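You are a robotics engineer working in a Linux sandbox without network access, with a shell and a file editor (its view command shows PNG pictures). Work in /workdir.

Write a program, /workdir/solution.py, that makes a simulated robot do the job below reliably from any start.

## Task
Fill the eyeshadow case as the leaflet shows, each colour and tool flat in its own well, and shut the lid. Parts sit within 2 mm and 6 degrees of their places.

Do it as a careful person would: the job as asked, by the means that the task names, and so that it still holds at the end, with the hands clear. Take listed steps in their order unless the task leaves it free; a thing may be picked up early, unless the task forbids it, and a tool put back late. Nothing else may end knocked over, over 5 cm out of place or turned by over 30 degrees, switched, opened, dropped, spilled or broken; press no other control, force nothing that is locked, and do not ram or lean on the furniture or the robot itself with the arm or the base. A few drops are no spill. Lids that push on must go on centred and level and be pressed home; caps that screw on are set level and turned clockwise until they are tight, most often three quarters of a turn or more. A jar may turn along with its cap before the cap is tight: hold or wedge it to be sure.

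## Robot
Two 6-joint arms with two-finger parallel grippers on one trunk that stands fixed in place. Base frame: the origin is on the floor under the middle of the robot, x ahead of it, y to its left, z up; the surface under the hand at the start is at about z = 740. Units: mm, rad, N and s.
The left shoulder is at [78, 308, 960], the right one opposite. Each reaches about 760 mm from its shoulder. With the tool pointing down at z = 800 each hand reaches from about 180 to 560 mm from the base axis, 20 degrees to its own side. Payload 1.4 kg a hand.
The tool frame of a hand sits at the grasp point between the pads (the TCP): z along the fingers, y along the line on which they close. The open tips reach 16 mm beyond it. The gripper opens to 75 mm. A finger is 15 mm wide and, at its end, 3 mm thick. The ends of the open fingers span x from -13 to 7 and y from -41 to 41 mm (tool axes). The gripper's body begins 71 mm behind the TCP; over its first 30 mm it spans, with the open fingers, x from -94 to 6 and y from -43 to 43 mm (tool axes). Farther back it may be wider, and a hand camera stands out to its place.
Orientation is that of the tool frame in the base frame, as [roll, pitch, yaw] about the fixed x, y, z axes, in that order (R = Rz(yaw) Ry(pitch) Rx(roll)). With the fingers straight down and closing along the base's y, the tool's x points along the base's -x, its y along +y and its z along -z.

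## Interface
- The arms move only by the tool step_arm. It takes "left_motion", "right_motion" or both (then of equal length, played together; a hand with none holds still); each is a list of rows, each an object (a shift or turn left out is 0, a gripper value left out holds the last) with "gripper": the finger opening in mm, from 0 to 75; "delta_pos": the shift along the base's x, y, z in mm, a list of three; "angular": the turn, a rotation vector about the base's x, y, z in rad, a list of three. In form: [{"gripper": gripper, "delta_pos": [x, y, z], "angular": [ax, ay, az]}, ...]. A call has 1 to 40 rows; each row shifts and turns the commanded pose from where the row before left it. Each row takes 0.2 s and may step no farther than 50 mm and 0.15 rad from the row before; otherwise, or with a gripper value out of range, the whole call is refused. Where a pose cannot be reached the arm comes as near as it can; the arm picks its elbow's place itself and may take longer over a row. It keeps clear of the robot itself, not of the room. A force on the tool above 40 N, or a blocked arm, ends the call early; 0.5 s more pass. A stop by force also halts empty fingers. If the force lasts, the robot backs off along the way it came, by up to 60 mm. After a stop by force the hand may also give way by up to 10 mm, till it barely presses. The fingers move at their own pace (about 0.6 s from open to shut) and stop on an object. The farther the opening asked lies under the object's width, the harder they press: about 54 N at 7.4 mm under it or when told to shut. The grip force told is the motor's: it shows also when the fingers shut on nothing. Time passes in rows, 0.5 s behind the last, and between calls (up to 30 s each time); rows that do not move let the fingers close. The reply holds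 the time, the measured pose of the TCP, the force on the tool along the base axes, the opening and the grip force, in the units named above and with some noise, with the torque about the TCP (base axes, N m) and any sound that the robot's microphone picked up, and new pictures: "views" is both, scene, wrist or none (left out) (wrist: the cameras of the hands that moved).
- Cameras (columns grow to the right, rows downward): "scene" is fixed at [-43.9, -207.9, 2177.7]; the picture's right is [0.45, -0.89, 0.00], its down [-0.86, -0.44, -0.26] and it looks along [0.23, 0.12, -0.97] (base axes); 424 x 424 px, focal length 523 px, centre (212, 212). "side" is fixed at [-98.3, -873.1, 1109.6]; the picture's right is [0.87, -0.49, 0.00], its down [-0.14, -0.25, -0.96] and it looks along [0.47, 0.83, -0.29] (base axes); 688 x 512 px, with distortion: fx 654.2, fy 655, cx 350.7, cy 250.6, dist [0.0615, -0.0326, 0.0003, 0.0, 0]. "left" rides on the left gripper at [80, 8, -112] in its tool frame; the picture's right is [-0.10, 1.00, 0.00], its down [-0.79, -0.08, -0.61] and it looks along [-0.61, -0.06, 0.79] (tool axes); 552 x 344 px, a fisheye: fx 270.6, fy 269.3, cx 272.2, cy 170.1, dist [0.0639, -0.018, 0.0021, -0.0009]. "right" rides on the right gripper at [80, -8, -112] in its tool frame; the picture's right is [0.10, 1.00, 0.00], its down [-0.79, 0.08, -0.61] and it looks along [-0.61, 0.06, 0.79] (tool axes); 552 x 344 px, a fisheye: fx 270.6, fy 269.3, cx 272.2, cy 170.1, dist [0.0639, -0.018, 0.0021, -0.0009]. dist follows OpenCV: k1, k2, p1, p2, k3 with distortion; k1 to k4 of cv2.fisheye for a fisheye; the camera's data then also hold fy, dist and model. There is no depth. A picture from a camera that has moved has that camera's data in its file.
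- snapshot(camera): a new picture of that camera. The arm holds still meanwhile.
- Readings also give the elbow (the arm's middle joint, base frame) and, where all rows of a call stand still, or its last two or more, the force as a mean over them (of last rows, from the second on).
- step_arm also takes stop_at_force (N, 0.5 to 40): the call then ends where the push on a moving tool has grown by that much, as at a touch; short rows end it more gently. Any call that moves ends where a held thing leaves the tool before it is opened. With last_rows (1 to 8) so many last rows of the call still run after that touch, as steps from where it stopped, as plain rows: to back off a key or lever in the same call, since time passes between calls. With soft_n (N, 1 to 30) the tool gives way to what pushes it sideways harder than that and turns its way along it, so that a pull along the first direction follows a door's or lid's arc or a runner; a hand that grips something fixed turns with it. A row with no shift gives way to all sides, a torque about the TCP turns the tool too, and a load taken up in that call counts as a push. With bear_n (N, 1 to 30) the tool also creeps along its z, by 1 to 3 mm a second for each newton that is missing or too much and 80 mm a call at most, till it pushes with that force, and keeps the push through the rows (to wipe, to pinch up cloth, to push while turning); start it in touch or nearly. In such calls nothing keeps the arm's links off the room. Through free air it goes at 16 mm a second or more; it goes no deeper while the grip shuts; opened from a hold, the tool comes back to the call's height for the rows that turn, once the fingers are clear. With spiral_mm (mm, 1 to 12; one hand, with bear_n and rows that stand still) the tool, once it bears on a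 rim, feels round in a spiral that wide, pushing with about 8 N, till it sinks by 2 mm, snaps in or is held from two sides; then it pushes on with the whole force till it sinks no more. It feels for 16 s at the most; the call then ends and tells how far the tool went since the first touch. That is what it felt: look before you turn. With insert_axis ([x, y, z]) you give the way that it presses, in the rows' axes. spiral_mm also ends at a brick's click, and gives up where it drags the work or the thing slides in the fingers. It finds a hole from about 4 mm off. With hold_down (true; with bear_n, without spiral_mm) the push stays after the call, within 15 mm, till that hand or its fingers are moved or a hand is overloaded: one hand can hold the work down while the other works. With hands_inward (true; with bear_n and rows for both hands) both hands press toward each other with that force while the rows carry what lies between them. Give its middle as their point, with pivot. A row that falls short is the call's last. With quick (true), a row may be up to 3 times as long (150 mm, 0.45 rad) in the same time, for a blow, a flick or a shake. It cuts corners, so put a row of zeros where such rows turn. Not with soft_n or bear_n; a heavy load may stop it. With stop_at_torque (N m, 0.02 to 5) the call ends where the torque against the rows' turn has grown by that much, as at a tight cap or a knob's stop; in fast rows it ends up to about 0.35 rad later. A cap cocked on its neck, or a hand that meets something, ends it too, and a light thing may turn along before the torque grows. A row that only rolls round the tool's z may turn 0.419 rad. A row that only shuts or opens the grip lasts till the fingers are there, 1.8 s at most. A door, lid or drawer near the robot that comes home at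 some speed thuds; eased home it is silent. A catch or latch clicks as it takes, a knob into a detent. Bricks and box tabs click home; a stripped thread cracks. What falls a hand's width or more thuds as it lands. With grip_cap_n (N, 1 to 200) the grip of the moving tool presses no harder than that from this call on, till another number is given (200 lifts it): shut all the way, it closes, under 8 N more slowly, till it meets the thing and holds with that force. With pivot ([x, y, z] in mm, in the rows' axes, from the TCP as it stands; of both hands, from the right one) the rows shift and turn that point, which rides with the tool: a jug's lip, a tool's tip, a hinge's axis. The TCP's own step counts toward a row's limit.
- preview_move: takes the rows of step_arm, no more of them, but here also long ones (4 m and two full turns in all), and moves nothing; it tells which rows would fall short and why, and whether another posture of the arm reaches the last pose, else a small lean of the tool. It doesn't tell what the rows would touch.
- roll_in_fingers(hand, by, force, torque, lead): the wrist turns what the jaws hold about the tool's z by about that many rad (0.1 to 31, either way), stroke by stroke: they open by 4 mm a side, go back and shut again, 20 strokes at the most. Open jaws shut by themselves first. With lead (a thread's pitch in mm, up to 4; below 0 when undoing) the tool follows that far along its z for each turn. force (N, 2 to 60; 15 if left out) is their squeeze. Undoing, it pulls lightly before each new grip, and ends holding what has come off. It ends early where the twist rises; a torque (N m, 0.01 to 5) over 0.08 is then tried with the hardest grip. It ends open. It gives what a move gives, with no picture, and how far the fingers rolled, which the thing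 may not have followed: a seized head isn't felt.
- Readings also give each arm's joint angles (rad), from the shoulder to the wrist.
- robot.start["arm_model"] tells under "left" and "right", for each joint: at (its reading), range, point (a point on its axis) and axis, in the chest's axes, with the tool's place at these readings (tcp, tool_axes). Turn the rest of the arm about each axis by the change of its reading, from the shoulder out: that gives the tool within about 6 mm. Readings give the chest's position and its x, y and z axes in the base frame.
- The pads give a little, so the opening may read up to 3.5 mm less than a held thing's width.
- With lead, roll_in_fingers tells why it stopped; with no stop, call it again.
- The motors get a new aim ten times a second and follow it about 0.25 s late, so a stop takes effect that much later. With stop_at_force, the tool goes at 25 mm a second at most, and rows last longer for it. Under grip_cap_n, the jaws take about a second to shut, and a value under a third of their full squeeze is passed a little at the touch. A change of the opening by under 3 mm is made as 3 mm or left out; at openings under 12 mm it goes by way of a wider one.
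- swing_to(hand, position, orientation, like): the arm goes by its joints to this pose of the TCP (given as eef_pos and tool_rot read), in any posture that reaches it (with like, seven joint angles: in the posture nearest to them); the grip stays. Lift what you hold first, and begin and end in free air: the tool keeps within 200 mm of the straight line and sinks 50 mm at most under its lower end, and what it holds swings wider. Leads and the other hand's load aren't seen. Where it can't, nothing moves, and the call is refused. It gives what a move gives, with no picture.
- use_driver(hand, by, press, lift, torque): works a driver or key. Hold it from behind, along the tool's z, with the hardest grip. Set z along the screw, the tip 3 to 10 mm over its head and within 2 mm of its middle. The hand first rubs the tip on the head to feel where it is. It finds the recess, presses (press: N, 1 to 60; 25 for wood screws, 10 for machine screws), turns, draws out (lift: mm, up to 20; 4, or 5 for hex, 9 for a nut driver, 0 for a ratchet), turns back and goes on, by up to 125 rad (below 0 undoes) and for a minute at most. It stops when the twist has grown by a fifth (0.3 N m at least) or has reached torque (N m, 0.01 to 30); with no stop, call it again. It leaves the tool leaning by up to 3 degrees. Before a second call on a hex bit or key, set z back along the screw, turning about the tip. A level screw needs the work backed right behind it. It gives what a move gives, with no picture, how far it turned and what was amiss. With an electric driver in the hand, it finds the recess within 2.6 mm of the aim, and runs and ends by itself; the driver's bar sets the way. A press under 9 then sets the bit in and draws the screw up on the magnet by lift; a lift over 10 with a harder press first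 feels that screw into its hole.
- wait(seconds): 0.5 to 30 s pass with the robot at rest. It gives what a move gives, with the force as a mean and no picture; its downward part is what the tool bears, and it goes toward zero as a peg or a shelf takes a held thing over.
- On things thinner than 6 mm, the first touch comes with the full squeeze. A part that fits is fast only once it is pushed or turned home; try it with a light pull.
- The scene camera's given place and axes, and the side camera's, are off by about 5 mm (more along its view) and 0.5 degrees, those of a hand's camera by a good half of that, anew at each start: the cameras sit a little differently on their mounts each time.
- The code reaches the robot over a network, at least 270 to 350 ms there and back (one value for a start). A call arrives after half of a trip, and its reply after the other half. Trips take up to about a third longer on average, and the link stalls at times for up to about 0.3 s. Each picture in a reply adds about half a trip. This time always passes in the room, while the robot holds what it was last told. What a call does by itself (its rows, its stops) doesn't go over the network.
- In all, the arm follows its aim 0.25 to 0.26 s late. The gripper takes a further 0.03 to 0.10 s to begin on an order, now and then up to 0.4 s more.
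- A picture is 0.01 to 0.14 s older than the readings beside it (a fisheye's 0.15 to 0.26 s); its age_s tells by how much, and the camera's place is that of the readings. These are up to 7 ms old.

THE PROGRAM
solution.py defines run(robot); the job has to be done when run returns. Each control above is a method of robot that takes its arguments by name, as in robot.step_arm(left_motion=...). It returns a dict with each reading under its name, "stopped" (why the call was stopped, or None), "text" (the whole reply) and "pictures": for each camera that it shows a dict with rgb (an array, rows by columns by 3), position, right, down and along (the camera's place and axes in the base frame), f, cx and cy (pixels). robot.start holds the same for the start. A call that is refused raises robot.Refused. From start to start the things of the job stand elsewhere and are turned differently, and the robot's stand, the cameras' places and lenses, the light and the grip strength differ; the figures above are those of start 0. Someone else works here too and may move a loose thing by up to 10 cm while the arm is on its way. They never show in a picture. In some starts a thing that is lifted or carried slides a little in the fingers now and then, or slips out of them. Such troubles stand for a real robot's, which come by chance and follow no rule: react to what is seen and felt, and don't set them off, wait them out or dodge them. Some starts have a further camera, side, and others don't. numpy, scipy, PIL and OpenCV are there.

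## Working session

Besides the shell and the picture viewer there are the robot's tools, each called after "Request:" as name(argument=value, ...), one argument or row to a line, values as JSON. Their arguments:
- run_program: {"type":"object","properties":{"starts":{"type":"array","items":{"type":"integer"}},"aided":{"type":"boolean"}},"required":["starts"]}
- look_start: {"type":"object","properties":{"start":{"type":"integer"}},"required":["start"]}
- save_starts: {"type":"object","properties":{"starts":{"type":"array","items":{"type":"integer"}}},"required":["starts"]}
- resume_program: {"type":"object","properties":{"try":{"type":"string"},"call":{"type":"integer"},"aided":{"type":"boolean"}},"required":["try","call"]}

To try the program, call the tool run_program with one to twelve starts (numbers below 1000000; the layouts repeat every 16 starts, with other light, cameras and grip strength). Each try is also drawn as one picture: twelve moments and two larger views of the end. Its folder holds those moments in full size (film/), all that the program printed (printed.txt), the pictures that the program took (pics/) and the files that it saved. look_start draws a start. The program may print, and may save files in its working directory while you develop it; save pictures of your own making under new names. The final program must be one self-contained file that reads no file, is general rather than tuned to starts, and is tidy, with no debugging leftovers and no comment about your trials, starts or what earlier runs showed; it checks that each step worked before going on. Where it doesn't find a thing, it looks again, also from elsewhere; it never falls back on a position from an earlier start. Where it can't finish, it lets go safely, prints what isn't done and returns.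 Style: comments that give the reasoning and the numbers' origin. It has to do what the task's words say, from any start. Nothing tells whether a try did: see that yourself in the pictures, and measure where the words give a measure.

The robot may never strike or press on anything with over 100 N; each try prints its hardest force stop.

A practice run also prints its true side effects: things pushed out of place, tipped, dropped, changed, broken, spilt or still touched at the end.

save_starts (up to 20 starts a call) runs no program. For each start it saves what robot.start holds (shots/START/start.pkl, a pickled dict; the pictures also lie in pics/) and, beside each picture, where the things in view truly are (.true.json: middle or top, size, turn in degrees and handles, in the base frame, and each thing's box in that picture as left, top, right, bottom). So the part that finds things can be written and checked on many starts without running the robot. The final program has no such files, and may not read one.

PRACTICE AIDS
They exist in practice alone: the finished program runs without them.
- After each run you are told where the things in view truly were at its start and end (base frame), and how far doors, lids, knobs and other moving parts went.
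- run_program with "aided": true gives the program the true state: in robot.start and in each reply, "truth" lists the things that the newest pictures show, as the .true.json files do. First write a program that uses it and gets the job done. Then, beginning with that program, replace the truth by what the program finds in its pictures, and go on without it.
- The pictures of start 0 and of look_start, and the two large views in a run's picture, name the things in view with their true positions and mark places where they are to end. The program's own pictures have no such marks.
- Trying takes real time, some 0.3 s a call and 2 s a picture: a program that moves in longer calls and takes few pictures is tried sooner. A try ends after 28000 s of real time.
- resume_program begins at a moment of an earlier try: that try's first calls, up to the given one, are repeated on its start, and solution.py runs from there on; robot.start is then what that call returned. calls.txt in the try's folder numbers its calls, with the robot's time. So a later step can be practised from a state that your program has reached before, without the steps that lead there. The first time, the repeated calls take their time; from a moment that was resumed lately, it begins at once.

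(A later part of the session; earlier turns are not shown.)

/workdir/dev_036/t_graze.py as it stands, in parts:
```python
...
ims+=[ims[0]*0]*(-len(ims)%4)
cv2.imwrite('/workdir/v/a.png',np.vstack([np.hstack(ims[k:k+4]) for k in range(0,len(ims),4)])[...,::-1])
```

Request:
run_program(
  starts=[200,201,202,203,204,205,206,207,208,209,210,211],
)

```text
start 200: the program ran to its end; ended at 1713 s after 622 calls; force stops 0; side effects: none; picture: runs/036_start200/film.png
truly, at the start (base frame, mm): white eyeshadow pan middle [404.0, 151.0, 756.0], turned -145.0 degrees; yellow eyeshadow pan middle [569.0, 172.0, 756.0], turned 66.0 degrees; orange eyeshadow pan middle [290.0, 220.0, 756.0], turned 38.0 degrees; red eyeshadow pan middle [473.0, 132.0, 756.0], turned -11.0 degrees; pink eyeshadow pan middle [343.0, 236.0, 752.0], turned -158.0 degrees; purple eyeshadow pan middle [596.0, 64.0, 756.0], turned 24.0 degrees; green eyeshadow pan middle [365.0, 56.0, 756.0], turned -83.0 degrees; teal eyeshadow pan middle [327.0, 170.0, 756.0], turned -161.0 degrees; blue eyeshadow pan middle [469.0, 217.0, 756.0], turned -18.0 degrees; grey eyeshadow pan middle [536.0, 115.0, 756.0], turned 56.0 degrees; brown eyeshadow pan middle [339.0, 116.0, 756.0], turned -81.0 degrees; black eyeshadow pan middle [270.0, -36.0, 751.0], turned -57.0 degrees; deep pearl pan middle [310.0, -384.0, 756.0], turned 114.0 degrees; deep champagne pan middle [371.0, -443.0, 756.0], turned -167.0 degrees; deep rose pan middle [340.0, -307.0, 756.0], turned -87.0 degrees; deep bronze pan middle [274.0, -143.0, 753.0], turned -90.0 degrees
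truly, at the end (base frame, mm): white eyeshadow pan middle [400.0, -3.0, 760.0], turned -164.0 degrees; yellow eyeshadow pan middle [400.0, -45.0, 760.0], turned -37.0 degrees; orange eyeshadow pan middle [400.0, -87.0, 760.0], turned 37.0 degrees; red eyeshadow pan middle [400.0, -129.0, 760.0], turned -42.0 degrees; pink eyeshadow pan middle [399.0, -171.0, 760.0], turned -164.0 degrees; purple eyeshadow pan middle [399.0, -213.0, 760.0], turned 86.0 degrees; green eyeshadow pan middle [357.0, -3.0, 760.0], turned -71.0 degrees; teal eyeshadow pan middle [357.0, -45.0, 760.0], turned 175.0 degrees; blue eyeshadow pan middle [357.0, -87.0, 760.0], turned -61.0 degrees; grey eyeshadow pan middle [357.0, -128.0, 760.0], turned 125.0 degrees; brown eyeshadow pan middle [356.0, -171.0, 760.0], turned -105.0 degrees; black eyeshadow pan middle [356.0, -212.0, 760.0], turned -31.0 degrees; deep pearl pan middle [443.0, -13.0, 760.0], turned -90.0 degrees; deep champagne pan middle [443.0, -77.0, 760.0], turned -90.0 degrees; deep rose pan middle [442.0, -140.0, 760.0], turned -90.0 degrees; deep bronze pan middle [442.0, -203.0, 760.0], turned -90.0 degrees
The case is filled and shut.

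start 201: the program ran to its end; ended at 1726 s after 628 calls; force stops 0; side effects: none; picture: runs/036_start201/film.png
truly, at the start (base frame, mm): white eyeshadow pan middle [409.0, 74.0, 756.0], turned -85.0 degrees; yellow eyeshadow pan middle [683.0, 174.0, 745.0], turned -12.0 degrees; orange eyeshadow pan middle [504.0, 228.0, 756.0], turned -158.0 degrees; red eyeshadow pan middle [292.0, 167.0, 756.0], turned 142.0 degrees; pink eyeshadow pan middle [412.0, 224.0, 756.0], turned -162.0 degrees; purple eyeshadow pan middle [621.0, 212.0, 750.0], turned 72.0 degrees; green eyeshadow pan middle [473.0, 74.0, 756.0], turned 26.0 degrees; teal eyeshadow pan middle [344.0, 225.0, 756.0], turned -75.0 degrees; blue eyeshadow pan middle [464.0, 126.0, 756.0], turned -70.0 degrees; grey eyeshadow pan middle [592.0, 139.0, 756.0], turned 92.0 degrees; brown eyeshadow pan middle [269.0, 49.0, 751.0], turned 132.0 degrees; black eyeshadow pan middle [333.0, 66.0, 756.0], turned -110.0 degrees; deep pearl pan middle [277.0, -319.0, 755.0], turned -5.0 degrees; deep champagne pan middle [394.0, -461.0, 753.0], turned 119.0 degrees; deep rose pan middle [342.0, -379.0, 756.0], turned -74.0 degrees; deep bronze pan middle [275.0, -452.0, 754.0], turned 41.0 degrees
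truly, at the end (base frame, mm): white eyeshadow pan middle [402.0, -2.0, 760.0], turned -63.0 degrees; yellow eyeshadow pan middle [402.0, -44.0, 760.0], turned 14.0 degrees; orange eyeshadow pan middle [402.0, -86.0, 760.0], turned 163.0 degrees; red eyeshadow pan middle [403.0, -128.0, 760.0], turned 151.0 degrees; pink eyeshadow pan middle [403.0, -170.0, 760.0], turned 156.0 degrees; purple eyeshadow pan middle [403.0, -212.0, 760.0], turned -17.0 degrees; green eyeshadow pan middle [358.0, -2.0, 760.0], turned -34.0 degrees; teal eyeshadow pan middle [359.0, -44.0, 760.0], turned -110.0 degrees; blue eyeshadow pan middle [359.0, -86.0, 760.0], turned -99.0 degrees; grey eyeshadow pan middle [359.0, -128.0, 760.0], turned 55.0 degrees; brown eyeshadow pan middle [360.0, -171.0, 760.0], turned 33.0 degrees; black eyeshadow pan middle [360.0, -213.0, 760.0], turned -167.0 degrees; deep pearl pan middle [445.0, -12.0, 760.0], turned -90.0 degrees; deep champagne pan middle [445.0, -75.0, 760.0], turned -90.0 degrees; deep rose pan middle [445.0, -138.0, 760.0], turned -90.0 degrees; deep bronze pan middle [446.0, -202.0, 760.0], turned 90.0 degrees
The case is filled and shut.

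start 202: the program ran to its end; ended at 3335 s after 1145 calls; force stops 0; side effects: none; picture: runs/036_start202/film.png
truly, at the start (base frame, mm): white eyeshadow pan middle [374.0, 237.0, 751.0], turned 88.0 degrees; yellow eyeshadow pan middle [691.0, 83.0, 756.0], turned -31.0 degrees; orange eyeshadow pan middle [370.0, 61.0, 753.0], turned -93.0 degrees; red eyeshadow pan middle [533.0, 239.0, 751.0], turned 92.0 degrees; pink eyeshadow pan middle [370.0, 189.0, 754.0], turned -90.0 degrees; purple eyeshadow pan middle [746.0, 201.0, 745.0], turned -125.0 degrees; green eyeshadow pan middle [510.0, 124.0, 756.0], turned -103.0 degrees; teal eyeshadow pan middle [562.0, 95.0, 756.0], turned 41.0 degrees; blue eyeshadow pan middle [460.0, 114.0, 756.0], turned 95.0 degrees; grey eyeshadow pan middle [620.0, 95.0, 756.0], turned -91.0 degrees; brown eyeshadow pan middle [453.0, 241.0, 750.0], turned 104.0 degrees; black eyeshadow pan middle [353.0, 111.0, 744.0], turned 82.0 degrees; deep pearl pan middle [464.0, -513.0, 744.0], turned 0.0 degrees; deep champagne pan middle [580.0, -432.0, 756.0], turned 168.0 degrees; deep rose pan middle [389.0, -381.0, 756.0], turned -101.0 degrees; deep bronze pan middle [517.0, -329.0, 756.0], turned 16.0 degrees
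truly, at the end (base frame, mm): white eyeshadow pan middle [501.0, -3.0, 760.0], turned 112.0 degrees; yellow eyeshadow pan middle [501.0, -45.0, 760.0], turned -68.0 degrees; orange eyeshadow pan middle [501.0, -87.0, 760.0], turned -19.0 degrees; red eyeshadow pan middle [501.0, -129.0, 760.0], turned -71.0 degrees; pink eyeshadow pan middle [502.0, -171.0, 760.0], turned -167.0 degrees; purple eyeshadow pan middle [501.0, -213.0, 760.0], turned -115.0 degrees; green eyeshadow pan middle [458.0, -4.0, 760.0], turned -124.0 degrees; teal eyeshadow pan middle [458.0, -45.0, 760.0], turned -168.0 degrees; blue eyeshadow pan middle [459.0, -87.0, 760.0], turned 77.0 degrees; grey eyeshadow pan middle [458.0, -129.0, 760.0], turned -123.0 degrees; brown eyeshadow pan middle [458.0, -171.0, 760.0], turned -105.0 degrees; black eyeshadow pan middle [459.0, -214.0, 760.0], turned -36.0 degrees; deep pearl pan middle [544.0, -13.0, 760.0], turned 90.0 degrees; deep champagne pan middle [545.0, -76.0, 760.0], turned -90.0 degrees; deep rose pan middle [545.0, -140.0, 760.0], turned -90.0 degrees; deep bronze pan middle [545.0, -202.0, 760.0], turned 90.0 degrees
The case is filled and shut.

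start 203: the program ran to its end; ended at 1850 s after 663 calls; force stops 0; side effects: none; picture: runs/036_start203/film.png
truly, at the start (base frame, mm): white eyeshadow pan middle [334.0, 369.0, 756.0], turned 76.0 degrees; yellow eyeshadow pan middle [619.0, 269.0, 756.0], turned 5.0 degrees; orange eyeshadow pan middle [354.0, 305.0, 756.0], turned -107.0 degrees; red eyeshadow pan middle [433.0, 387.0, 752.0], turned 164.0 degrees; pink eyeshadow pan middle [407.0, 284.0, 756.0], turned -121.0 degrees; purple eyeshadow pan middle [642.0, 207.0, 756.0], turned 6.0 degrees; green eyeshadow pan middle [523.0, 224.0, 756.0], turned 26.0 degrees; teal eyeshadow pan middle [380.0, 359.0, 756.0], turned 1.0 degrees; blue eyeshadow pan middle [456.0, 226.0, 756.0], turned 70.0 degrees; grey eyeshadow pan middle [735.0, 278.0, 745.0], turned -124.0 degrees; brown eyeshadow pan middle [360.0, 212.0, 756.0], turned -137.0 degrees; black eyeshadow pan middle [456.0, 332.0, 756.0], turned 47.0 degrees; deep pearl pan middle [543.0, -288.0, 756.0], turned -142.0 degrees; deep champagne pan middle [357.0, -255.0, 756.0], turned -39.0 degrees; deep rose pan middle [360.0, -175.0, 756.0], turned 143.0 degrees; deep bronze pan middle [438.0, -248.0, 756.0], turned 159.0 degrees
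truly, at the end (base frame, mm): white eyeshadow pan middle [452.0, 146.0, 760.0], turned 38.0 degrees; yellow eyeshadow pan middle [451.0, 104.0, 760.0], turned -18.0 degrees; orange eyeshadow pan middle [451.0, 62.0, 760.0], turned -140.0 degrees; red eyeshadow pan middle [451.0, 20.0, 760.0], turned 48.0 degrees; pink eyeshadow pan middle [451.0, -22.0, 760.0], turned -160.0 degrees; purple eyeshadow pan middle [450.0, -64.0, 760.0], turned 15.0 degrees; green eyeshadow pan middle [409.0, 147.0, 760.0], turned 9.0 degrees; teal eyeshadow pan middle [408.0, 105.0, 760.0], turned -41.0 degrees; blue eyeshadow pan middle [408.0, 62.0, 760.0], turned 91.0 degrees; grey eyeshadow pan middle [408.0, 21.0, 760.0], turned -146.0 degrees; brown eyeshadow pan middle [407.0, -22.0, 760.0], turned -163.0 degrees; black eyeshadow pan middle [407.0, -64.0, 760.0], turned -6.0 degrees; deep pearl pan middle [495.0, 136.0, 760.0], turned -90.0 degrees; deep champagne pan middle [494.0, 72.0, 760.0], turned -90.0 degrees; deep rose pan middle [494.0, 9.0, 760.0], turned 90.0 degrees; deep bronze pan middle [493.0, -54.0, 760.0], turned -91.0 degrees
The case is filled and shut.

start 204: the program ran to its end; ended at 2690 s after 1085 calls; force stops 0; side effects: none; picture: runs/036_start204/film.png
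truly, at the start (base frame, mm): white eyeshadow pan middle [402.0, 188.0, 756.0], turned 113.0 degrees; yellow eyeshadow pan middle [528.0, 218.0, 756.0], turned 9.0 degrees; orange eyeshadow pan middle [452.0, 185.0, 756.0], turned 34.0 degrees; red eyeshadow pan middle [355.0, 250.0, 756.0], turned 63.0 degrees; pink eyeshadow pan middle [351.0, 193.0, 756.0], turned -135.0 degrees; purple eyeshadow pan middle [537.0, 124.0, 756.0], turned 137.0 degrees; green eyeshadow pan middle [473.0, 124.0, 756.0], turned 26.0 degrees; teal eyeshadow pan middle [283.0, 198.0, 756.0], turned -172.0 degrees; blue eyeshadow pan middle [450.0, 290.0, 751.0], turned -129.0 degrees; grey eyeshadow pan middle [594.0, 193.0, 756.0], turned 14.0 degrees; brown eyeshadow pan middle [304.0, 114.0, 756.0], turned -86.0 degrees; black eyeshadow pan middle [365.0, 110.0, 756.0], turned -100.0 degrees; deep pearl pan middle [480.0, -393.0, 756.0], turned 4.0 degrees; deep champagne pan middle [438.0, -254.0, 756.0], turned -105.0 degrees; deep rose pan middle [319.0, -403.0, 756.0], turned -115.0 degrees; deep bronze pan middle [385.0, -407.0, 754.0], turned 76.0 degrees
truly, at the end (base frame, mm): white eyeshadow pan middle [401.0, 47.0, 760.0], turned 94.0 degrees; yellow eyeshadow pan middle [401.0, 5.0, 760.0], turned 21.0 degrees; orange eyeshadow pan middle [401.0, -37.0, 760.0], turned -15.0 degrees; red eyeshadow pan middle [401.0, -79.0, 760.0], turned 24.0 degrees; pink eyeshadow pan middle [401.0, -121.0, 760.0], turned -167.0 degrees; purple eyeshadow pan middle [401.0, -163.0, 760.0], turned 115.0 degrees; green eyeshadow pan middle [358.0, 47.0, 760.0], turned 10.0 degrees; teal eyeshadow pan middle [358.0, 5.0, 760.0], turned -177.0 degrees; blue eyeshadow pan middle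 [358.0, -37.0, 760.0], turned 119.0 degrees; grey eyeshadow pan middle [357.0, -79.0, 760.0], turned -27.0 degrees; brown eyeshadow pan middle [358.0, -121.0, 760.0], turned -55.0 degrees; black eyeshadow pan middle [358.0, -163.0, 760.0], turned -125.0 degrees; deep pearl pan middle [444.0, 37.0, 760.0], turned 90.0 degrees; deep champagne pan middle [444.0, -26.0, 760.0], turned -90.0 degrees; deep rose pan middle [443.0, -89.0, 760.0], turned -90.0 degrees; deep bronze pan middle [443.0, -152.0, 760.0], turned -90.0 degrees
The brush has to wait: the brush does not go into its well.
The rose has to wait: there is no room to set the rose down.
The bronze has to wait: no hand can take the bronze.
The brush has to wait: the brush does not go into its well.
The brush has to wait: the brush does not go into its well.
Not done: the lid is open, and these are not in their wells: brush.

start 205: the program ran to its end; ended at 1980 s after 677 calls; force stops 0; side effects: none; picture: runs/036_start205/film.png
truly, at the start (base frame, mm): white eyeshadow pan middle [459.0, 24.0, 756.0], turned -85.0 degrees; yellow eyeshadow pan middle [627.0, 141.0, 756.0], turned -108.0 degrees; orange eyeshadow pan middle [346.0, 148.0, 756.0], turned -131.0 degrees; red eyeshadow pan middle [493.0, 151.0, 756.0], turned 13.0 degrees; pink eyeshadow pan middle [402.0, 85.0, 756.0], turned -147.0 degrees; purple eyeshadow pan middle [621.0, 27.0, 756.0], turned 82.0 degrees; green eyeshadow pan middle [518.0, 76.0, 756.0], turned 112.0 degrees; teal eyeshadow pan middle [402.0, 155.0, 756.0], turned -52.0 degrees; blue eyeshadow pan middle [549.0, 188.0, 751.0], turned -178.0 degrees; grey eyeshadow pan middle [722.0, 95.0, 745.0], turned 52.0 degrees; brown eyeshadow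 pan middle [407.0, 38.0, 756.0], turned -89.0 degrees; black eyeshadow pan middle [347.0, 65.0, 756.0], turned -102.0 degrees; deep pearl pan middle [427.0, -441.0, 756.0], turned -161.0 degrees; deep champagne pan middle [389.0, -504.0, 755.0], turned 168.0 degrees; deep rose pan middle [331.0, -437.0, 756.0], turned 2.0 degrees; deep bronze pan middle [469.0, -339.0, 756.0], turned -135.0 degrees
truly, at the end (base frame, mm): white eyeshadow pan middle [451.0, -53.0, 760.0], turned -92.0 degrees; yellow eyeshadow pan middle [452.0, -95.0, 760.0], turned -123.0 degrees; orange eyeshadow pan middle [451.0, -137.0, 760.0], turned -146.0 degrees; red eyeshadow pan middle [452.0, -179.0, 760.0], turned -12.0 degrees; pink eyeshadow pan middle [453.0, -221.0, 760.0], turned 177.0 degrees; purple eyeshadow pan middle [453.0, -263.0, 760.0], turned 12.0 degrees; green eyeshadow pan middle [408.0, -53.0, 760.0], turned 93.0 degrees; teal eyeshadow pan middle [409.0, -95.0, 760.0], turned -77.0 degrees; blue eyeshadow pan middle [409.0, -138.0, 760.0], turned 53.0 degrees; grey eyeshadow pan middle [409.0, -180.0, 760.0], turned 35.0 degrees; brown eyeshadow pan middle [410.0, -221.0, 760.0], turned -120.0 degrees; black eyeshadow pan middle [410.0, -263.0, 760.0], turned -147.0 degrees; deep pearl pan middle [494.0, -63.0, 760.0], turned -90.0 degrees; deep champagne pan middle [495.0, -126.0, 760.0], turned -89.0 degrees; deep rose pan middle [496.0, -189.0, 760.0], turned 90.0 degrees; deep bronze pan middle [496.0, -252.0, 760.0], turned -89.0 degrees
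The case is filled and shut.

start 206: the program ran to its end; ended at 2267 s after 786 calls; force stops 0; side effects: none; picture: runs/036_start206/film.png
truly, at the start (base frame, mm): white eyeshadow pan middle [478.0, 213.0, 756.0], turned -41.0 degrees; yellow eyeshadow pan middle [524.0, 115.0, 756.0], turned -170.0 degrees; orange eyeshadow pan middle [281.0, -79.0, 756.0], turned -18.0 degrees; red eyeshadow pan middle [270.0, 14.0, 753.0], turned 85.0 degrees; pink eyeshadow pan middle [357.0, 182.0, 756.0], turned -67.0 degrees; purple eyeshadow pan middle [504.0, 64.0, 756.0], turned -75.0 degrees; green eyeshadow pan middle [275.0, -177.0, 753.0], turned -167.0 degrees; teal eyeshadow pan middle [305.0, 240.0, 753.0], turned -177.0 degrees; blue eyeshadow pan middle [292.0, 76.0, 756.0], turned -61.0 degrees; grey eyeshadow pan middle [643.0, 167.0, 745.0], turned 29.0 degrees; brown eyeshadow pan middle [423.0, 124.0, 756.0], turned -26.0 degrees; black eyeshadow pan middle [536.0, 236.0, 752.0], turned 1.0 degrees; deep pearl pan middle [381.0, -424.0, 756.0], turned 138.0 degrees; deep champagne pan middle [269.0, -253.0, 753.0], turned 125.0 degrees; deep rose pan middle [473.0, -424.0, 756.0], turned -35.0 degrees; deep bronze pan middle [328.0, -323.0, 756.0], turned 101.0 degrees
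truly, at the end (base frame, mm): white eyeshadow pan middle [401.0, -1.0, 760.0], turned -100.0 degrees; yellow eyeshadow pan middle [401.0, -43.0, 760.0], turned 96.0 degrees; orange eyeshadow pan middle [402.0, -85.0, 760.0], turned -31.0 degrees; red eyeshadow pan middle [402.0, -127.0, 760.0], turned 20.0 degrees; pink eyeshadow pan middle [403.0, -169.0, 760.0], turned -99.0 degrees; purple eyeshadow pan middle [403.0, -211.0, 760.0], turned -89.0 degrees; green eyeshadow pan middle [358.0, -1.0, 760.0], turned -160.0 degrees; teal eyeshadow pan middle [358.0, -44.0, 760.0], turned -18.0 degrees; blue eyeshadow pan middle [359.0, -86.0, 760.0], turned -69.0 degrees; grey eyeshadow pan middle [359.0, -127.0, 760.0], turned -12.0 degrees; brown eyeshadow pan middle [360.0, -170.0, 760.0], turned -38.0 degrees; black eyeshadow pan middle [360.0, -211.0, 760.0], turned -166.0 degrees; deep pearl pan middle [444.0, -11.0, 760.0], turned -89.0 degrees; deep champagne pan middle [445.0, -74.0, 760.0], turned 90.0 degrees; deep rose pan middle [445.0, -137.0, 760.0], turned 90.0 degrees; deep bronze pan middle [446.0, -200.0, 760.0], turned 91.0 degrees
The case is filled and shut.

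start 207: the program ran to its end; ended at 1680 s after 625 calls; force stops 0; side effects: none; picture: runs/036_start207/film.png
truly, at the start (base frame, mm): white eyeshadow pan middle [285.0, 167.0, 756.0], turned 96.0 degrees; yellow eyeshadow pan middle [557.0, 214.0, 756.0], turned 57.0 degrees; orange eyeshadow pan middle [222.0, -80.0, 751.0], turned -106.0 degrees; red eyeshadow pan middle [254.0, 260.0, 756.0], turned -90.0 degrees; pink eyeshadow pan middle [406.0, 230.0, 756.0], turned -141.0 degrees; purple eyeshadow pan middle [506.0, 189.0, 756.0], turned -30.0 degrees; green eyeshadow pan middle [345.0, 289.0, 751.0], turned 88.0 degrees; teal eyeshadow pan middle [337.0, 181.0, 756.0], turned -175.0 degrees; blue eyeshadow pan middle [490.0, 289.0, 751.0], turned -112.0 degrees; grey eyeshadow pan middle [540.0, 139.0, 756.0], turned -159.0 degrees; brown eyeshadow pan middle [240.0, 102.0, 756.0], turned -1.0 degrees; black eyeshadow pan middle [234.0, 151.0, 756.0], turned -112.0 degrees; deep pearl pan middle [226.0, -307.0, 755.0], turned -64.0 degrees; deep champagne pan middle [360.0, -270.0, 756.0], turned -4.0 degrees; deep rose pan middle [243.0, -236.0, 756.0], turned 97.0 degrees; deep bronze pan middle [381.0, -406.0, 753.0], turned 172.0 degrees
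truly, at the end (base frame, mm): white eyeshadow pan middle [351.0, 47.0, 760.0], turned 85.0 degrees; yellow eyeshadow pan middle [351.0, 6.0, 760.0], turned 20.0 degrees; orange eyeshadow pan middle [351.0, -37.0, 760.0], turned -70.0 degrees; red eyeshadow pan middle [351.0, -79.0, 760.0], turned 133.0 degrees; pink eyeshadow pan middle [351.0, -121.0, 760.0], turned 175.0 degrees; purple eyeshadow pan middle [351.0, -163.0, 760.0], turned -74.0 degrees; green eyeshadow pan middle [308.0, 47.0, 760.0], turned -20.0 degrees; teal eyeshadow pan middle [308.0, 5.0, 760.0], turned 158.0 degrees; blue eyeshadow pan middle [308.0, -37.0, 760.0], turned -177.0 degrees; grey eyeshadow pan middle [308.0, -79.0, 760.0], turned -178.0 degrees; brown eyeshadow pan middle [308.0, -121.0, 760.0], turned 77.0 degrees; black eyeshadow pan middle [308.0, -163.0, 760.0], turned -63.0 degrees; deep pearl pan middle [394.0, 37.0, 760.0], turned -90.0 degrees; deep champagne pan middle [394.0, -26.0, 760.0], turned 90.0 degrees; deep rose pan middle [394.0, -89.0, 760.0], turned 90.0 degrees; deep bronze pan middle [394.0, -153.0, 760.0], turned 90.0 degrees
The case is filled and shut.

start 208: the program ran to its end; ended at 1590 s after 603 calls; force stops 0; side effects: none; picture: runs/036_start208/film.png
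truly, at the start (base frame, mm): white eyeshadow pan middle [409.0, 74.0, 756.0], turned -85.0 degrees; yellow eyeshadow pan middle [584.0, 82.0, 756.0], turned 83.0 degrees; orange eyeshadow pan middle [306.0, 136.0, 756.0], turned -116.0 degrees; red eyeshadow pan middle [473.0, 132.0, 756.0], turned -11.0 degrees; pink eyeshadow pan middle [459.0, 210.0, 756.0], turned -121.0 degrees; purple eyeshadow pan middle [583.0, 199.0, 756.0], turned 98.0 degrees; green eyeshadow pan middle [473.0, 74.0, 756.0], turned 26.0 degrees; teal eyeshadow pan middle [361.0, 93.0, 756.0], turned 172.0 degrees; blue eyeshadow pan middle [288.0, 212.0, 756.0], turned 119.0 degrees; grey eyeshadow pan middle [548.0, 154.0, 756.0], turned 86.0 degrees; brown eyeshadow pan middle [271.0, 28.0, 751.0], turned 13.0 degrees; black eyeshadow pan middle [409.0, 170.0, 756.0], turned -106.0 degrees; deep pearl pan middle [290.0, -457.0, 754.0], turned 44.0 degrees; deep champagne pan middle [358.0, -453.0, 755.0], turned 158.0 degrees; deep rose pan middle [351.0, -350.0, 756.0], turned 84.0 degrees; deep bronze pan middle [447.0, -443.0, 756.0], turned -169.0 degrees
truly, at the end (base frame, mm): white eyeshadow pan middle [403.0, -2.0, 760.0], turned -138.0 degrees; yellow eyeshadow pan middle [402.0, -44.0, 760.0], turned 61.0 degrees; orange eyeshadow pan middle [402.0, -86.0, 760.0], turned -130.0 degrees; red eyeshadow pan middle [402.0, -128.0, 760.0], turned -40.0 degrees; pink eyeshadow pan middle [402.0, -170.0, 760.0], turned -142.0 degrees; purple eyeshadow pan middle [402.0, -212.0, 760.0], turned 53.0 degrees; green eyeshadow pan middle [359.0, -2.0, 760.0], turned 55.0 degrees; teal eyeshadow pan middle [360.0, -44.0, 760.0], turned -157.0 degrees; blue eyeshadow pan middle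 [360.0, -86.0, 760.0], turned 122.0 degrees; grey eyeshadow pan middle [359.0, -128.0, 760.0], turned 48.0 degrees; brown eyeshadow pan middle [359.0, -170.0, 760.0], turned 0.0 degrees; black eyeshadow pan middle [359.0, -212.0, 760.0], turned -145.0 degrees; deep pearl pan middle [445.0, -13.0, 760.0], turned 90.0 degrees; deep champagne pan middle [445.0, -76.0, 760.0], turned -91.0 degrees; deep rose pan middle [445.0, -139.0, 760.0], turned 90.0 degrees; deep bronze pan middle [445.0, -202.0, 760.0], turned -90.0 degrees
The case is filled and shut.

start 209: the program ran to its end; ended at 1857 s after 683 calls; force stops 0; side effects: none; picture: runs/036_start209/film.png
truly, at the start (base frame, mm): white eyeshadow pan middle [409.0, 74.0, 756.0], turned -85.0 degrees; yellow eyeshadow pan middle [537.0, 190.0, 756.0], turned 63.0 degrees; orange eyeshadow pan middle [412.0, 239.0, 751.0], turned -77.0 degrees; red eyeshadow pan middle [473.0, 132.0, 756.0], turned -11.0 degrees; pink eyeshadow pan middle [585.0, 236.0, 752.0], turned -179.0 degrees; purple eyeshadow pan middle [700.0, 130.0, 745.0], turned 60.0 degrees; green eyeshadow pan middle [473.0, 74.0, 756.0], turned 26.0 degrees; teal eyeshadow pan middle [293.0, 79.0, 756.0], turned 80.0 degrees; blue eyeshadow pan middle [338.0, 240.0, 751.0], turned 105.0 degrees; grey eyeshadow pan middle [589.0, 52.0, 756.0], turned -122.0 degrees; brown eyeshadow pan middle [363.0, 194.0, 756.0], turned -105.0 degrees; black eyeshadow pan middle [290.0, 128.0, 756.0], turned 22.0 degrees; deep pearl pan middle [424.0, -288.0, 756.0], turned -67.0 degrees; deep champagne pan middle [415.0, -457.0, 752.0], turned -177.0 degrees; deep rose pan middle [421.0, -364.0, 756.0], turned -177.0 degrees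; deep bronze pan middle [269.0, -287.0, 754.0], turned 91.0 degrees
truly, at the end (base frame, mm): white eyeshadow pan middle [403.0, -5.0, 760.0], turned -110.0 degrees; yellow eyeshadow pan middle [403.0, -46.0, 760.0], turned -134.0 degrees; orange eyeshadow pan middle [403.0, -88.0, 760.0], turned -47.0 degrees; red eyeshadow pan middle [402.0, -130.0, 760.0], turned -41.0 degrees; pink eyeshadow pan middle [401.0, -172.0, 760.0], turned -153.0 degrees; purple eyeshadow pan middle [401.0, -214.0, 760.0], turned 29.0 degrees; green eyeshadow pan middle [360.0, -4.0, 760.0], turned 53.0 degrees; teal eyeshadow pan middle [360.0, -46.0, 760.0], turned 75.0 degrees; blue eyeshadow pan middle [360.0, -88.0, 760.0], turned -18.0 degrees; grey eyeshadow pan middle [359.0, -130.0, 760.0], turned -110.0 degrees; brown eyeshadow pan middle [359.0, -172.0, 760.0], turned -124.0 degrees; black eyeshadow pan middle [358.0, -214.0, 760.0], turned -45.0 degrees; deep pearl pan middle [446.0, -15.0, 760.0], turned -91.0 degrees; deep champagne pan middle [446.0, -78.0, 760.0], turned -91.0 degrees; deep rose pan middle [445.0, -141.0, 760.0], turned -91.0 degrees; deep bronze pan middle [444.0, -204.0, 760.0], turned 89.0 degrees
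The case is filled and shut.

start 210: the program ran to its end; ended at 2181 s after 828 calls; force stops 0; side effects: none; picture: runs/036_start210/film.png
truly, at the start (base frame, mm): white eyeshadow pan middle [603.0, 341.0, 750.0], turned 63.0 degrees; yellow eyeshadow pan middle [759.0, 239.0, 745.0], turned 172.0 degrees; orange eyeshadow pan middle [505.0, 337.0, 752.0], turned -97.0 degrees; red eyeshadow pan middle [348.0, 259.0, 756.0], turned -107.0 degrees; pink eyeshadow pan middle [520.0, 173.0, 756.0], turned 110.0 degrees; purple eyeshadow pan middle [641.0, 157.0, 756.0], turned -179.0 degrees; green eyeshadow pan middle [323.0, 167.0, 752.0], turned 165.0 degrees; teal eyeshadow pan middle [513.0, 239.0, 756.0], turned 62.0 degrees; blue eyeshadow pan middle [439.0, 329.0, 756.0], turned -113.0 degrees; grey eyeshadow pan middle [628.0, 209.0, 756.0], turned 43.0 degrees; brown eyeshadow pan middle [406.0, 270.0, 756.0], turned -134.0 degrees; black eyeshadow pan middle [459.0, 232.0, 756.0], turned -122.0 degrees; deep pearl pan middle [482.0, -278.0, 756.0], turned 173.0 degrees; deep champagne pan middle [490.0, -331.0, 756.0], turned -11.0 degrees; deep rose pan middle [407.0, -279.0, 756.0], turned 72.0 degrees; deep bronze pan middle [321.0, -23.0, 753.0], turned -180.0 degrees
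truly, at the end (base frame, mm): white eyeshadow pan middle [450.0, 100.0, 760.0], turned 12.0 degrees; yellow eyeshadow pan middle [449.0, 58.0, 760.0], turned 143.0 degrees; orange eyeshadow pan middle [448.0, 16.0, 760.0], turned 60.0 degrees; red eyeshadow pan middle [445.0, -26.0, 760.0], turned -140.0 degrees; pink eyeshadow pan middle [444.0, -68.0, 760.0], turned 80.0 degrees; purple eyeshadow pan middle [442.0, -110.0, 760.0], turned -170.0 degrees; green eyeshadow pan middle [408.0, 101.0, 760.0], turned -176.0 degrees; teal eyeshadow pan middle [406.0, 60.0, 760.0], turned 33.0 degrees; blue eyeshadow pan middle [404.0, 17.0, 760.0], turned -113.0 degrees; grey eyeshadow pan middle [402.0, -25.0, 760.0], turned 9.0 degrees; brown eyeshadow pan middle [401.0, -67.0, 760.0], turned -176.0 degrees; black eyeshadow pan middle [399.0, -109.0, 760.0], turned -164.0 degrees; deep pearl pan middle [493.0, 88.0, 760.0], turned -92.0 degrees; deep champagne pan middle [490.0, 24.0, 760.0], turned 88.0 degrees; deep rose pan middle [488.0, -39.0, 760.0], turned 87.0 degrees; deep bronze pan middle [485.0, -102.0, 760.0], turned -93.0 degrees
The case is filled and shut.

start 211: the program ran to its end; ended at 1648 s after 602 calls; force stops 0; side effects: none; picture: runs/036_start211/film.png
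truly, at the start (base frame, mm): white eyeshadow pan middle [225.0, 60.0, 753.0], turned 155.0 degrees; yellow eyeshadow pan middle [622.0, 207.0, 745.0], turned -6.0 degrees; orange eyeshadow pan middle [239.0, 178.0, 756.0], turned -39.0 degrees; red eyeshadow pan middle [444.0, 171.0, 756.0], turned -94.0 degrees; pink eyeshadow pan middle [338.0, 183.0, 756.0], turned 20.0 degrees; purple eyeshadow pan middle [484.0, 247.0, 756.0], turned -126.0 degrees; green eyeshadow pan middle [429.0, 236.0, 756.0], turned 46.0 degrees; teal eyeshadow pan middle [421.0, 104.0, 756.0], turned -91.0 degrees; blue eyeshadow pan middle [378.0, 290.0, 753.0], turned 4.0 degrees; grey eyeshadow pan middle [557.0, 249.0, 756.0], turned 128.0 degrees; brown eyeshadow pan middle [303.0, 261.0, 756.0], turned -176.0 degrees; black eyeshadow pan middle [225.0, 288.0, 751.0], turned 6.0 degrees; deep pearl pan middle [255.0, -371.0, 756.0], turned -165.0 degrees; deep champagne pan middle [349.0, -395.0, 756.0], turned 80.0 degrees; deep rose pan middle [238.0, -243.0, 756.0], turned -131.0 degrees; deep bronze pan middle [220.0, -98.0, 753.0], turned -129.0 degrees
truly, at the end (base frame, mm): white eyeshadow pan middle [352.0, 47.0, 760.0], turned -151.0 degrees; yellow eyeshadow pan middle [352.0, 5.0, 760.0], turned -57.0 degrees; orange eyeshadow pan middle [352.0, -37.0, 760.0], turned -55.0 degrees; red eyeshadow pan middle [352.0, -79.0, 760.0], turned -128.0 degrees; pink eyeshadow pan middle [352.0, -121.0, 760.0], turned -13.0 degrees; purple eyeshadow pan middle [351.0, -163.0, 760.0], turned -175.0 degrees; green eyeshadow pan middle [309.0, 47.0, 760.0], turned 81.0 degrees; teal eyeshadow pan middle [308.0, 5.0, 760.0], turned -46.0 degrees; blue eyeshadow pan middle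 [309.0, -37.0, 760.0], turned -32.0 degrees; grey eyeshadow pan middle [309.0, -79.0, 760.0], turned 34.0 degrees; brown eyeshadow pan middle [308.0, -121.0, 760.0], turned 134.0 degrees; black eyeshadow pan middle [308.0, -163.0, 760.0], turned 81.0 degrees; deep pearl pan middle [395.0, 36.0, 760.0], turned -90.0 degrees; deep champagne pan middle [395.0, -27.0, 760.0], turned 89.0 degrees; deep rose pan middle [394.0, -90.0, 760.0], turned -90.0 degrees; deep bronze pan middle [394.0, -153.0, 760.0], turned -90.0 degrees
The case is filled and shut.
```

```bash
cd /workdir; ls runs/036_start204 runs/036_start204/film; ls runs/036_start204/pics | wc -l; head -c 900 runs/036_start204/calls.txt; ls runs/036_start204/pics | head -8
```

```text
runs/036_start204:
calls.txt
film
film.png
pics
printed.txt
solution.py

runs/036_start204/film:
00_0s.png
01_43s.png
02_133s.png
03_252s.png
04_398s.png
05_612s.png
06_943s.png
07_1167s.png
08_1443s.png
09_1776s.png
10_2304s.png
11_2690s.png
784
1 2.8 s step_arm
2 6.0 s step_arm
3 6.3 s snapshot
4 11.6 s step_arm
5 12.6 s swing_to
6 13.6 s step_arm
7 16.1 s step_arm
8 17.1 s step_arm
9 20.0 s step_arm
10 21.0 s step_arm
11 25.1 s step_arm
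12 26.1 s step_arm
13 30.3 s step_arm
14 31.3 s step_arm
15 36.3 s step_arm
16 37.3 s step_arm
17 43.1 s step_arm
18 44.1 s step_arm
19 48.1 s step_arm
20 49.1 s step_arm
21 52.2 s step_arm
22 53.2 s step_arm
23 75.7 s step_arm
24 76.7 s step_arm
25 82.8 s step_arm
26 83.8 s step_arm
27 89.7 s step_arm
28 90.7 s step_arm
29 98.5 s step_arm
30 101.4 s step_arm
31 102.4 s swing_to
32 103.4 s step_arm
33 105.4 s step_arm
34 106.4 s step_arm
35 109.5 s step_arm
36 110.6 s step_arm
37 114.3 s step_arm
38 115.3 s step_arm
39 119.5 s step_arm
40 120.5 s step_arm
41 125.7 s step_arm
42 126.7 s step_arm
43 132.7 s step_arm
44 133.7 s step_arm
45 137.7 s step_arm
46 138.7 s step_arm
47 141.9 s step_arm
4000_left.json
000_left.png
000_right.json
000_right.png
000_scene.json
000_scene.png
000_side.json
000_side.png
```

View /workdir/runs/036_start204/film.png

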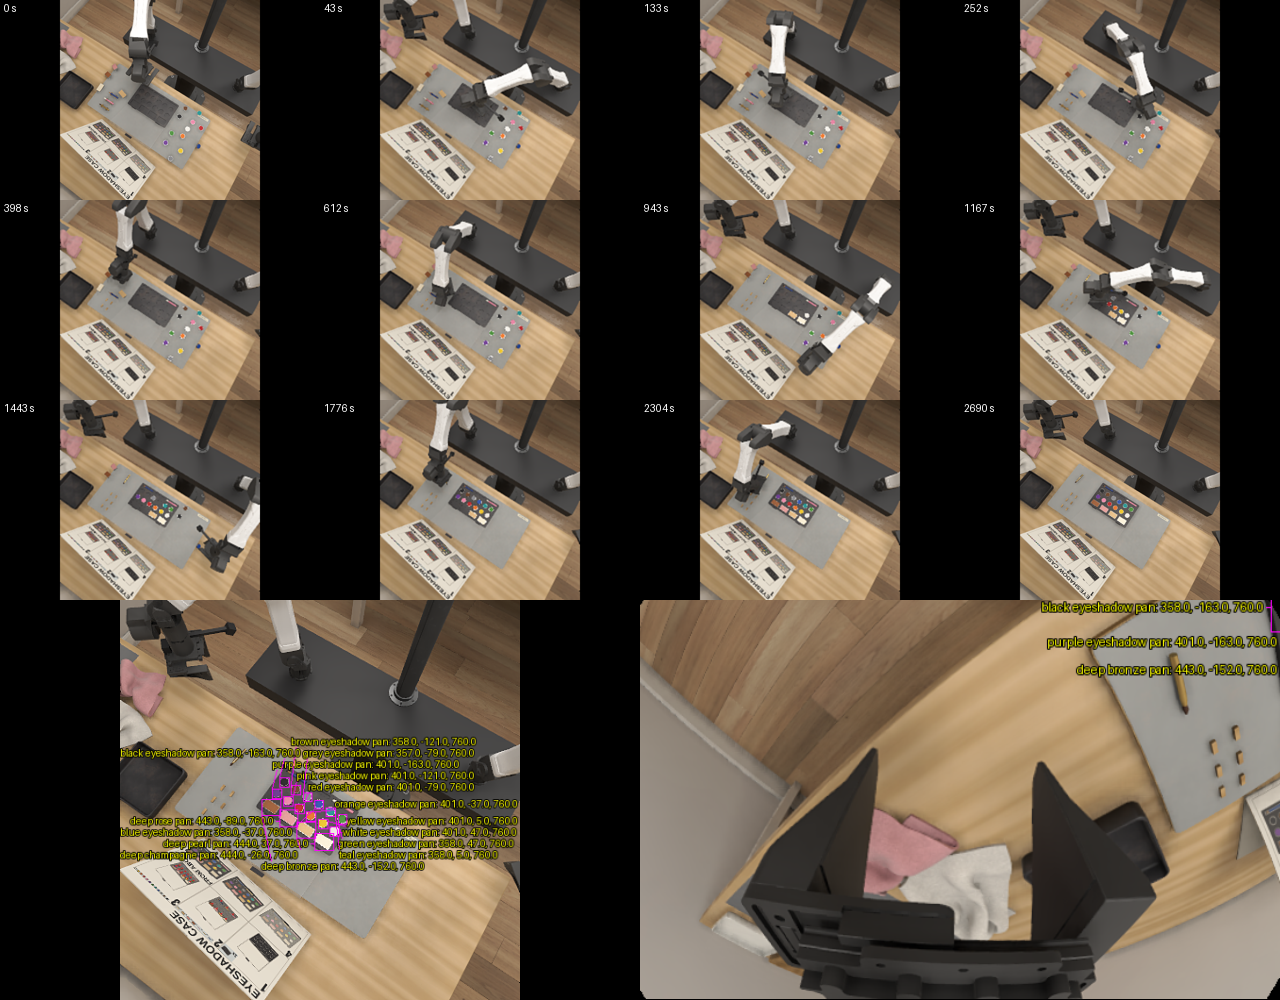

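```bash
cd /workdir; ls runs/036_start204/pics | grep png | sed -n 30,140p | tr '\n' ' '; cat runs/036_start204/pics/040_*.json | head -c 700; cat > dev/mp.py <<'EOF'
# montage of a run's pictures by picture number: mp.py 036_start204 40 64 [step] [cols] [scale]
import sys,glob,cv2,numpy as np
d=sys.argv[1]; a,b=int(sys.argv[2]),int(sys.argv[3]); st=int(sys.argv[4]) if sys.argv[4:] else 1; c=int(sys.argv[5]) if sys.argv[5:] else 4; z=float(sys.argv[6]) if sys.argv[6:] else 0.7
T=[]
for k in range(a,b,st):
    for f in glob.glob(f'/workdir/runs/{d}/pics/{k:03d}_*.png'):
        im=cv2.resize(cv2.imread(f),(int(552*z),int(344*z)),interpolation=cv2.INTER_AREA); cv2.putText(im,f.split('/')[-1][:5],(3,14),0,0.5,(0,255,255),1); T.append(im)
T+=[T[0]*0]*(-len(T)%c)
cv2.imwrite('/workdir/v/a.png',np.vstack([np.hstack(T[k:k+c]) for k in range(0,len(T),c)]))
EOF
python3 dev/mp.py 036_start204 36 64 1 4 0.65
```

```text
079_right.png 081_right.png 084_right.png 090_right.png 093_right.png 097_right.png 099_right.png 1006_right.png 1008_right.png 1010_right.png 1012_right.png 1014_right.png 1021_right.png 1024_right.png 1026_right.png 1028_right.png 102_right.png 1030_right.png 1038_right.png 1040_right.png 1042_right.png 1044_right.png 1046_right.png 1053_right.png 1056_right.png 1058_right.png 105_right.png 1060_right.png 1062_right.png 1069_right.png 1071_right.png 1073_right.png 1075_right.png 1078_right.png 1085_right.png 1088_right.png 108_right.png 1090_right.png 1092_right.png 1094_right.png 1102_right.png 1104_right.png 1106_right.png 1108_right.png 1110_right.png 1117_right.png 111_right.png 1120_right.png 1122_right.png 1124_right.png 1126_right.png 1133_right.png 1135_right.png 1137_right.png 1139_right.png 113_right.png 1141_right.png 1143_right.png 1145_right.png 1147_right.png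 1150_left.png 1152_left.png 116_right.png 118_right.png 120_right.png 122_right.png 133_right.png 134_right.png 136_right.png 138_right.png 141_right.png 143_right.png 145_right.png 153_right.png 155_right.png 157_right.png 159_right.png 163_right.png 170_right.png 174_right.png 176_right.png 178_right.png 180_right.png 188_right.png 190_right.png 193_right.png 195_right.png 197_right.png 204_right.png 208_right.png 210_right.png 212_right.png 214_right.png 222_right.png 224_right.png 226_right.png 228_right.png 230_right.png 238_right.png 241_right.png 243_right.png 245_right.png 248_right.png 255_right.png 257_right.png 259_right.png 262_right.png 264_right.png 271_right.png 274_right.png 276_right.png {"position": [230.0, 91.1, 1009.1], "right": [0.8445, 0.5353, -0.0143], "down": [0.4025, -0.6169, 0.6763], "along": [0.3532, -0.5769, -0.7365], "f": 270.6, "cx": 272.2, "cy": 170.1, "fy": 269.3, "dist": [0.0639, -0.018, 0.0021, -0.0009], "model": "fisheye", "age_s": 0.194}
```

View /workdir/v/a.png

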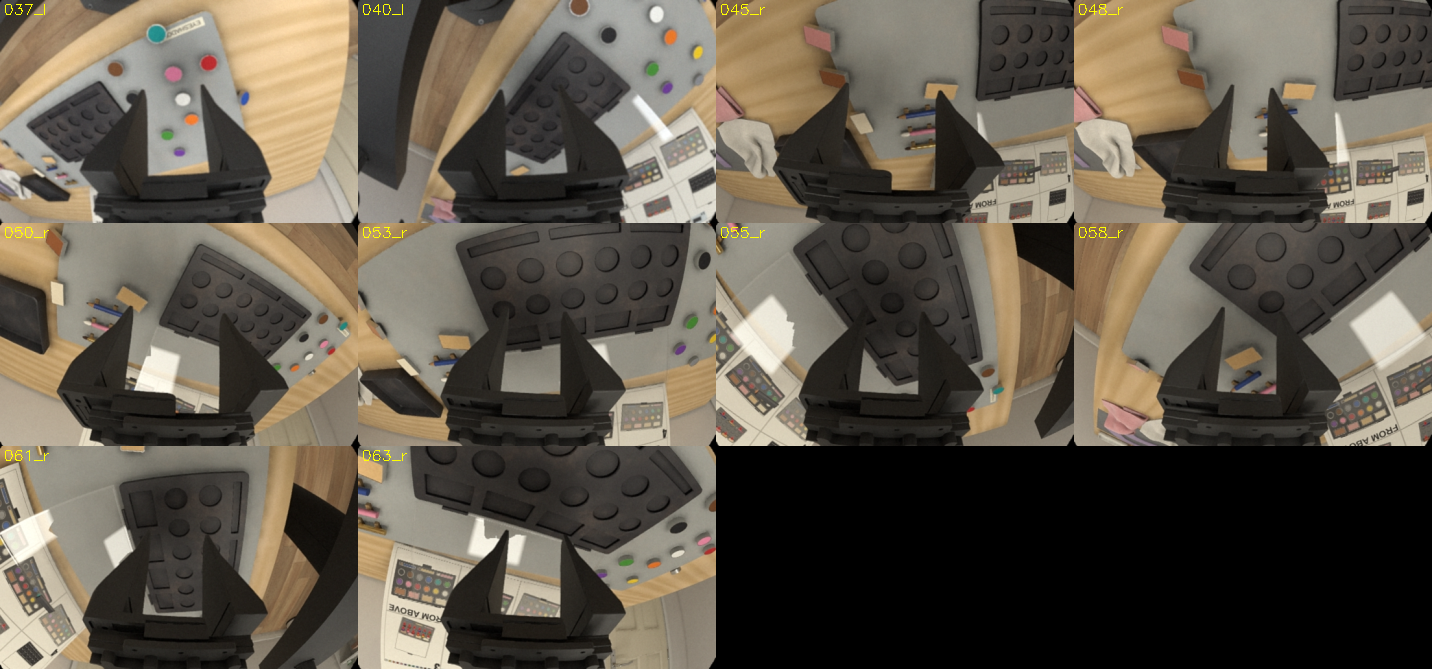

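```bash
cd /workdir; python3 dev/mp.py 036_start204 95 212 1 6 0.55; sed -n '60,200p' runs/036_start204/calls.txt | awk '{printf "%s:%d ", $1,$2}'
```

```text
60:221 61:222 62:225 63:228 64:230 65:237 66:238 67:240 68:245 69:246 70:249 71:252 72:253 73:256 74:257 75:259 76:262 77:263 78:267 79:268 80:274 81:275 82:276 83:282 84:283 85:288 86:289 87:298 88:299 89:303 90:304 91:309 92:310 93:312 94:313 95:315 96:317 97:322 98:325 99:327 100:330 101:335 102:336 103:337 104:338 105:345 106:346 107:350 108:352 109:357 110:358 111:362 112:363 113:365 114:366 115:368 116:370 117:371 118:375 119:377 120:379 121:380 122:384 123:385 124:391 125:392 126:396 127:397 128:401 129:403 130:404 131:406 132:407 133:410 134:413 135:415 136:417 137:418 138:421 139:422 140:423 141:427 142:428 143:432 144:433 145:440 146:441 147:443 148:445 149:448 150:451 151:453 152:456 153:457 154:460 155:461 156:466 157:467 158:471 159:472 160:474 161:475 162:478 163:479 164:482 165:485 166:487 167:490 168:491 169:495 170:496 171:497 172:502 173:503 174:507 175:508 176:510 177:511 178:513 179:515 180:516 181:520 182:521 183:524 184:525 185:529 186:530 187:535 188:536 189:540 190:541 191:543 192:544 193:547 194:548 195:550 196:553 197:555 198:557 199:558 200:561 
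```

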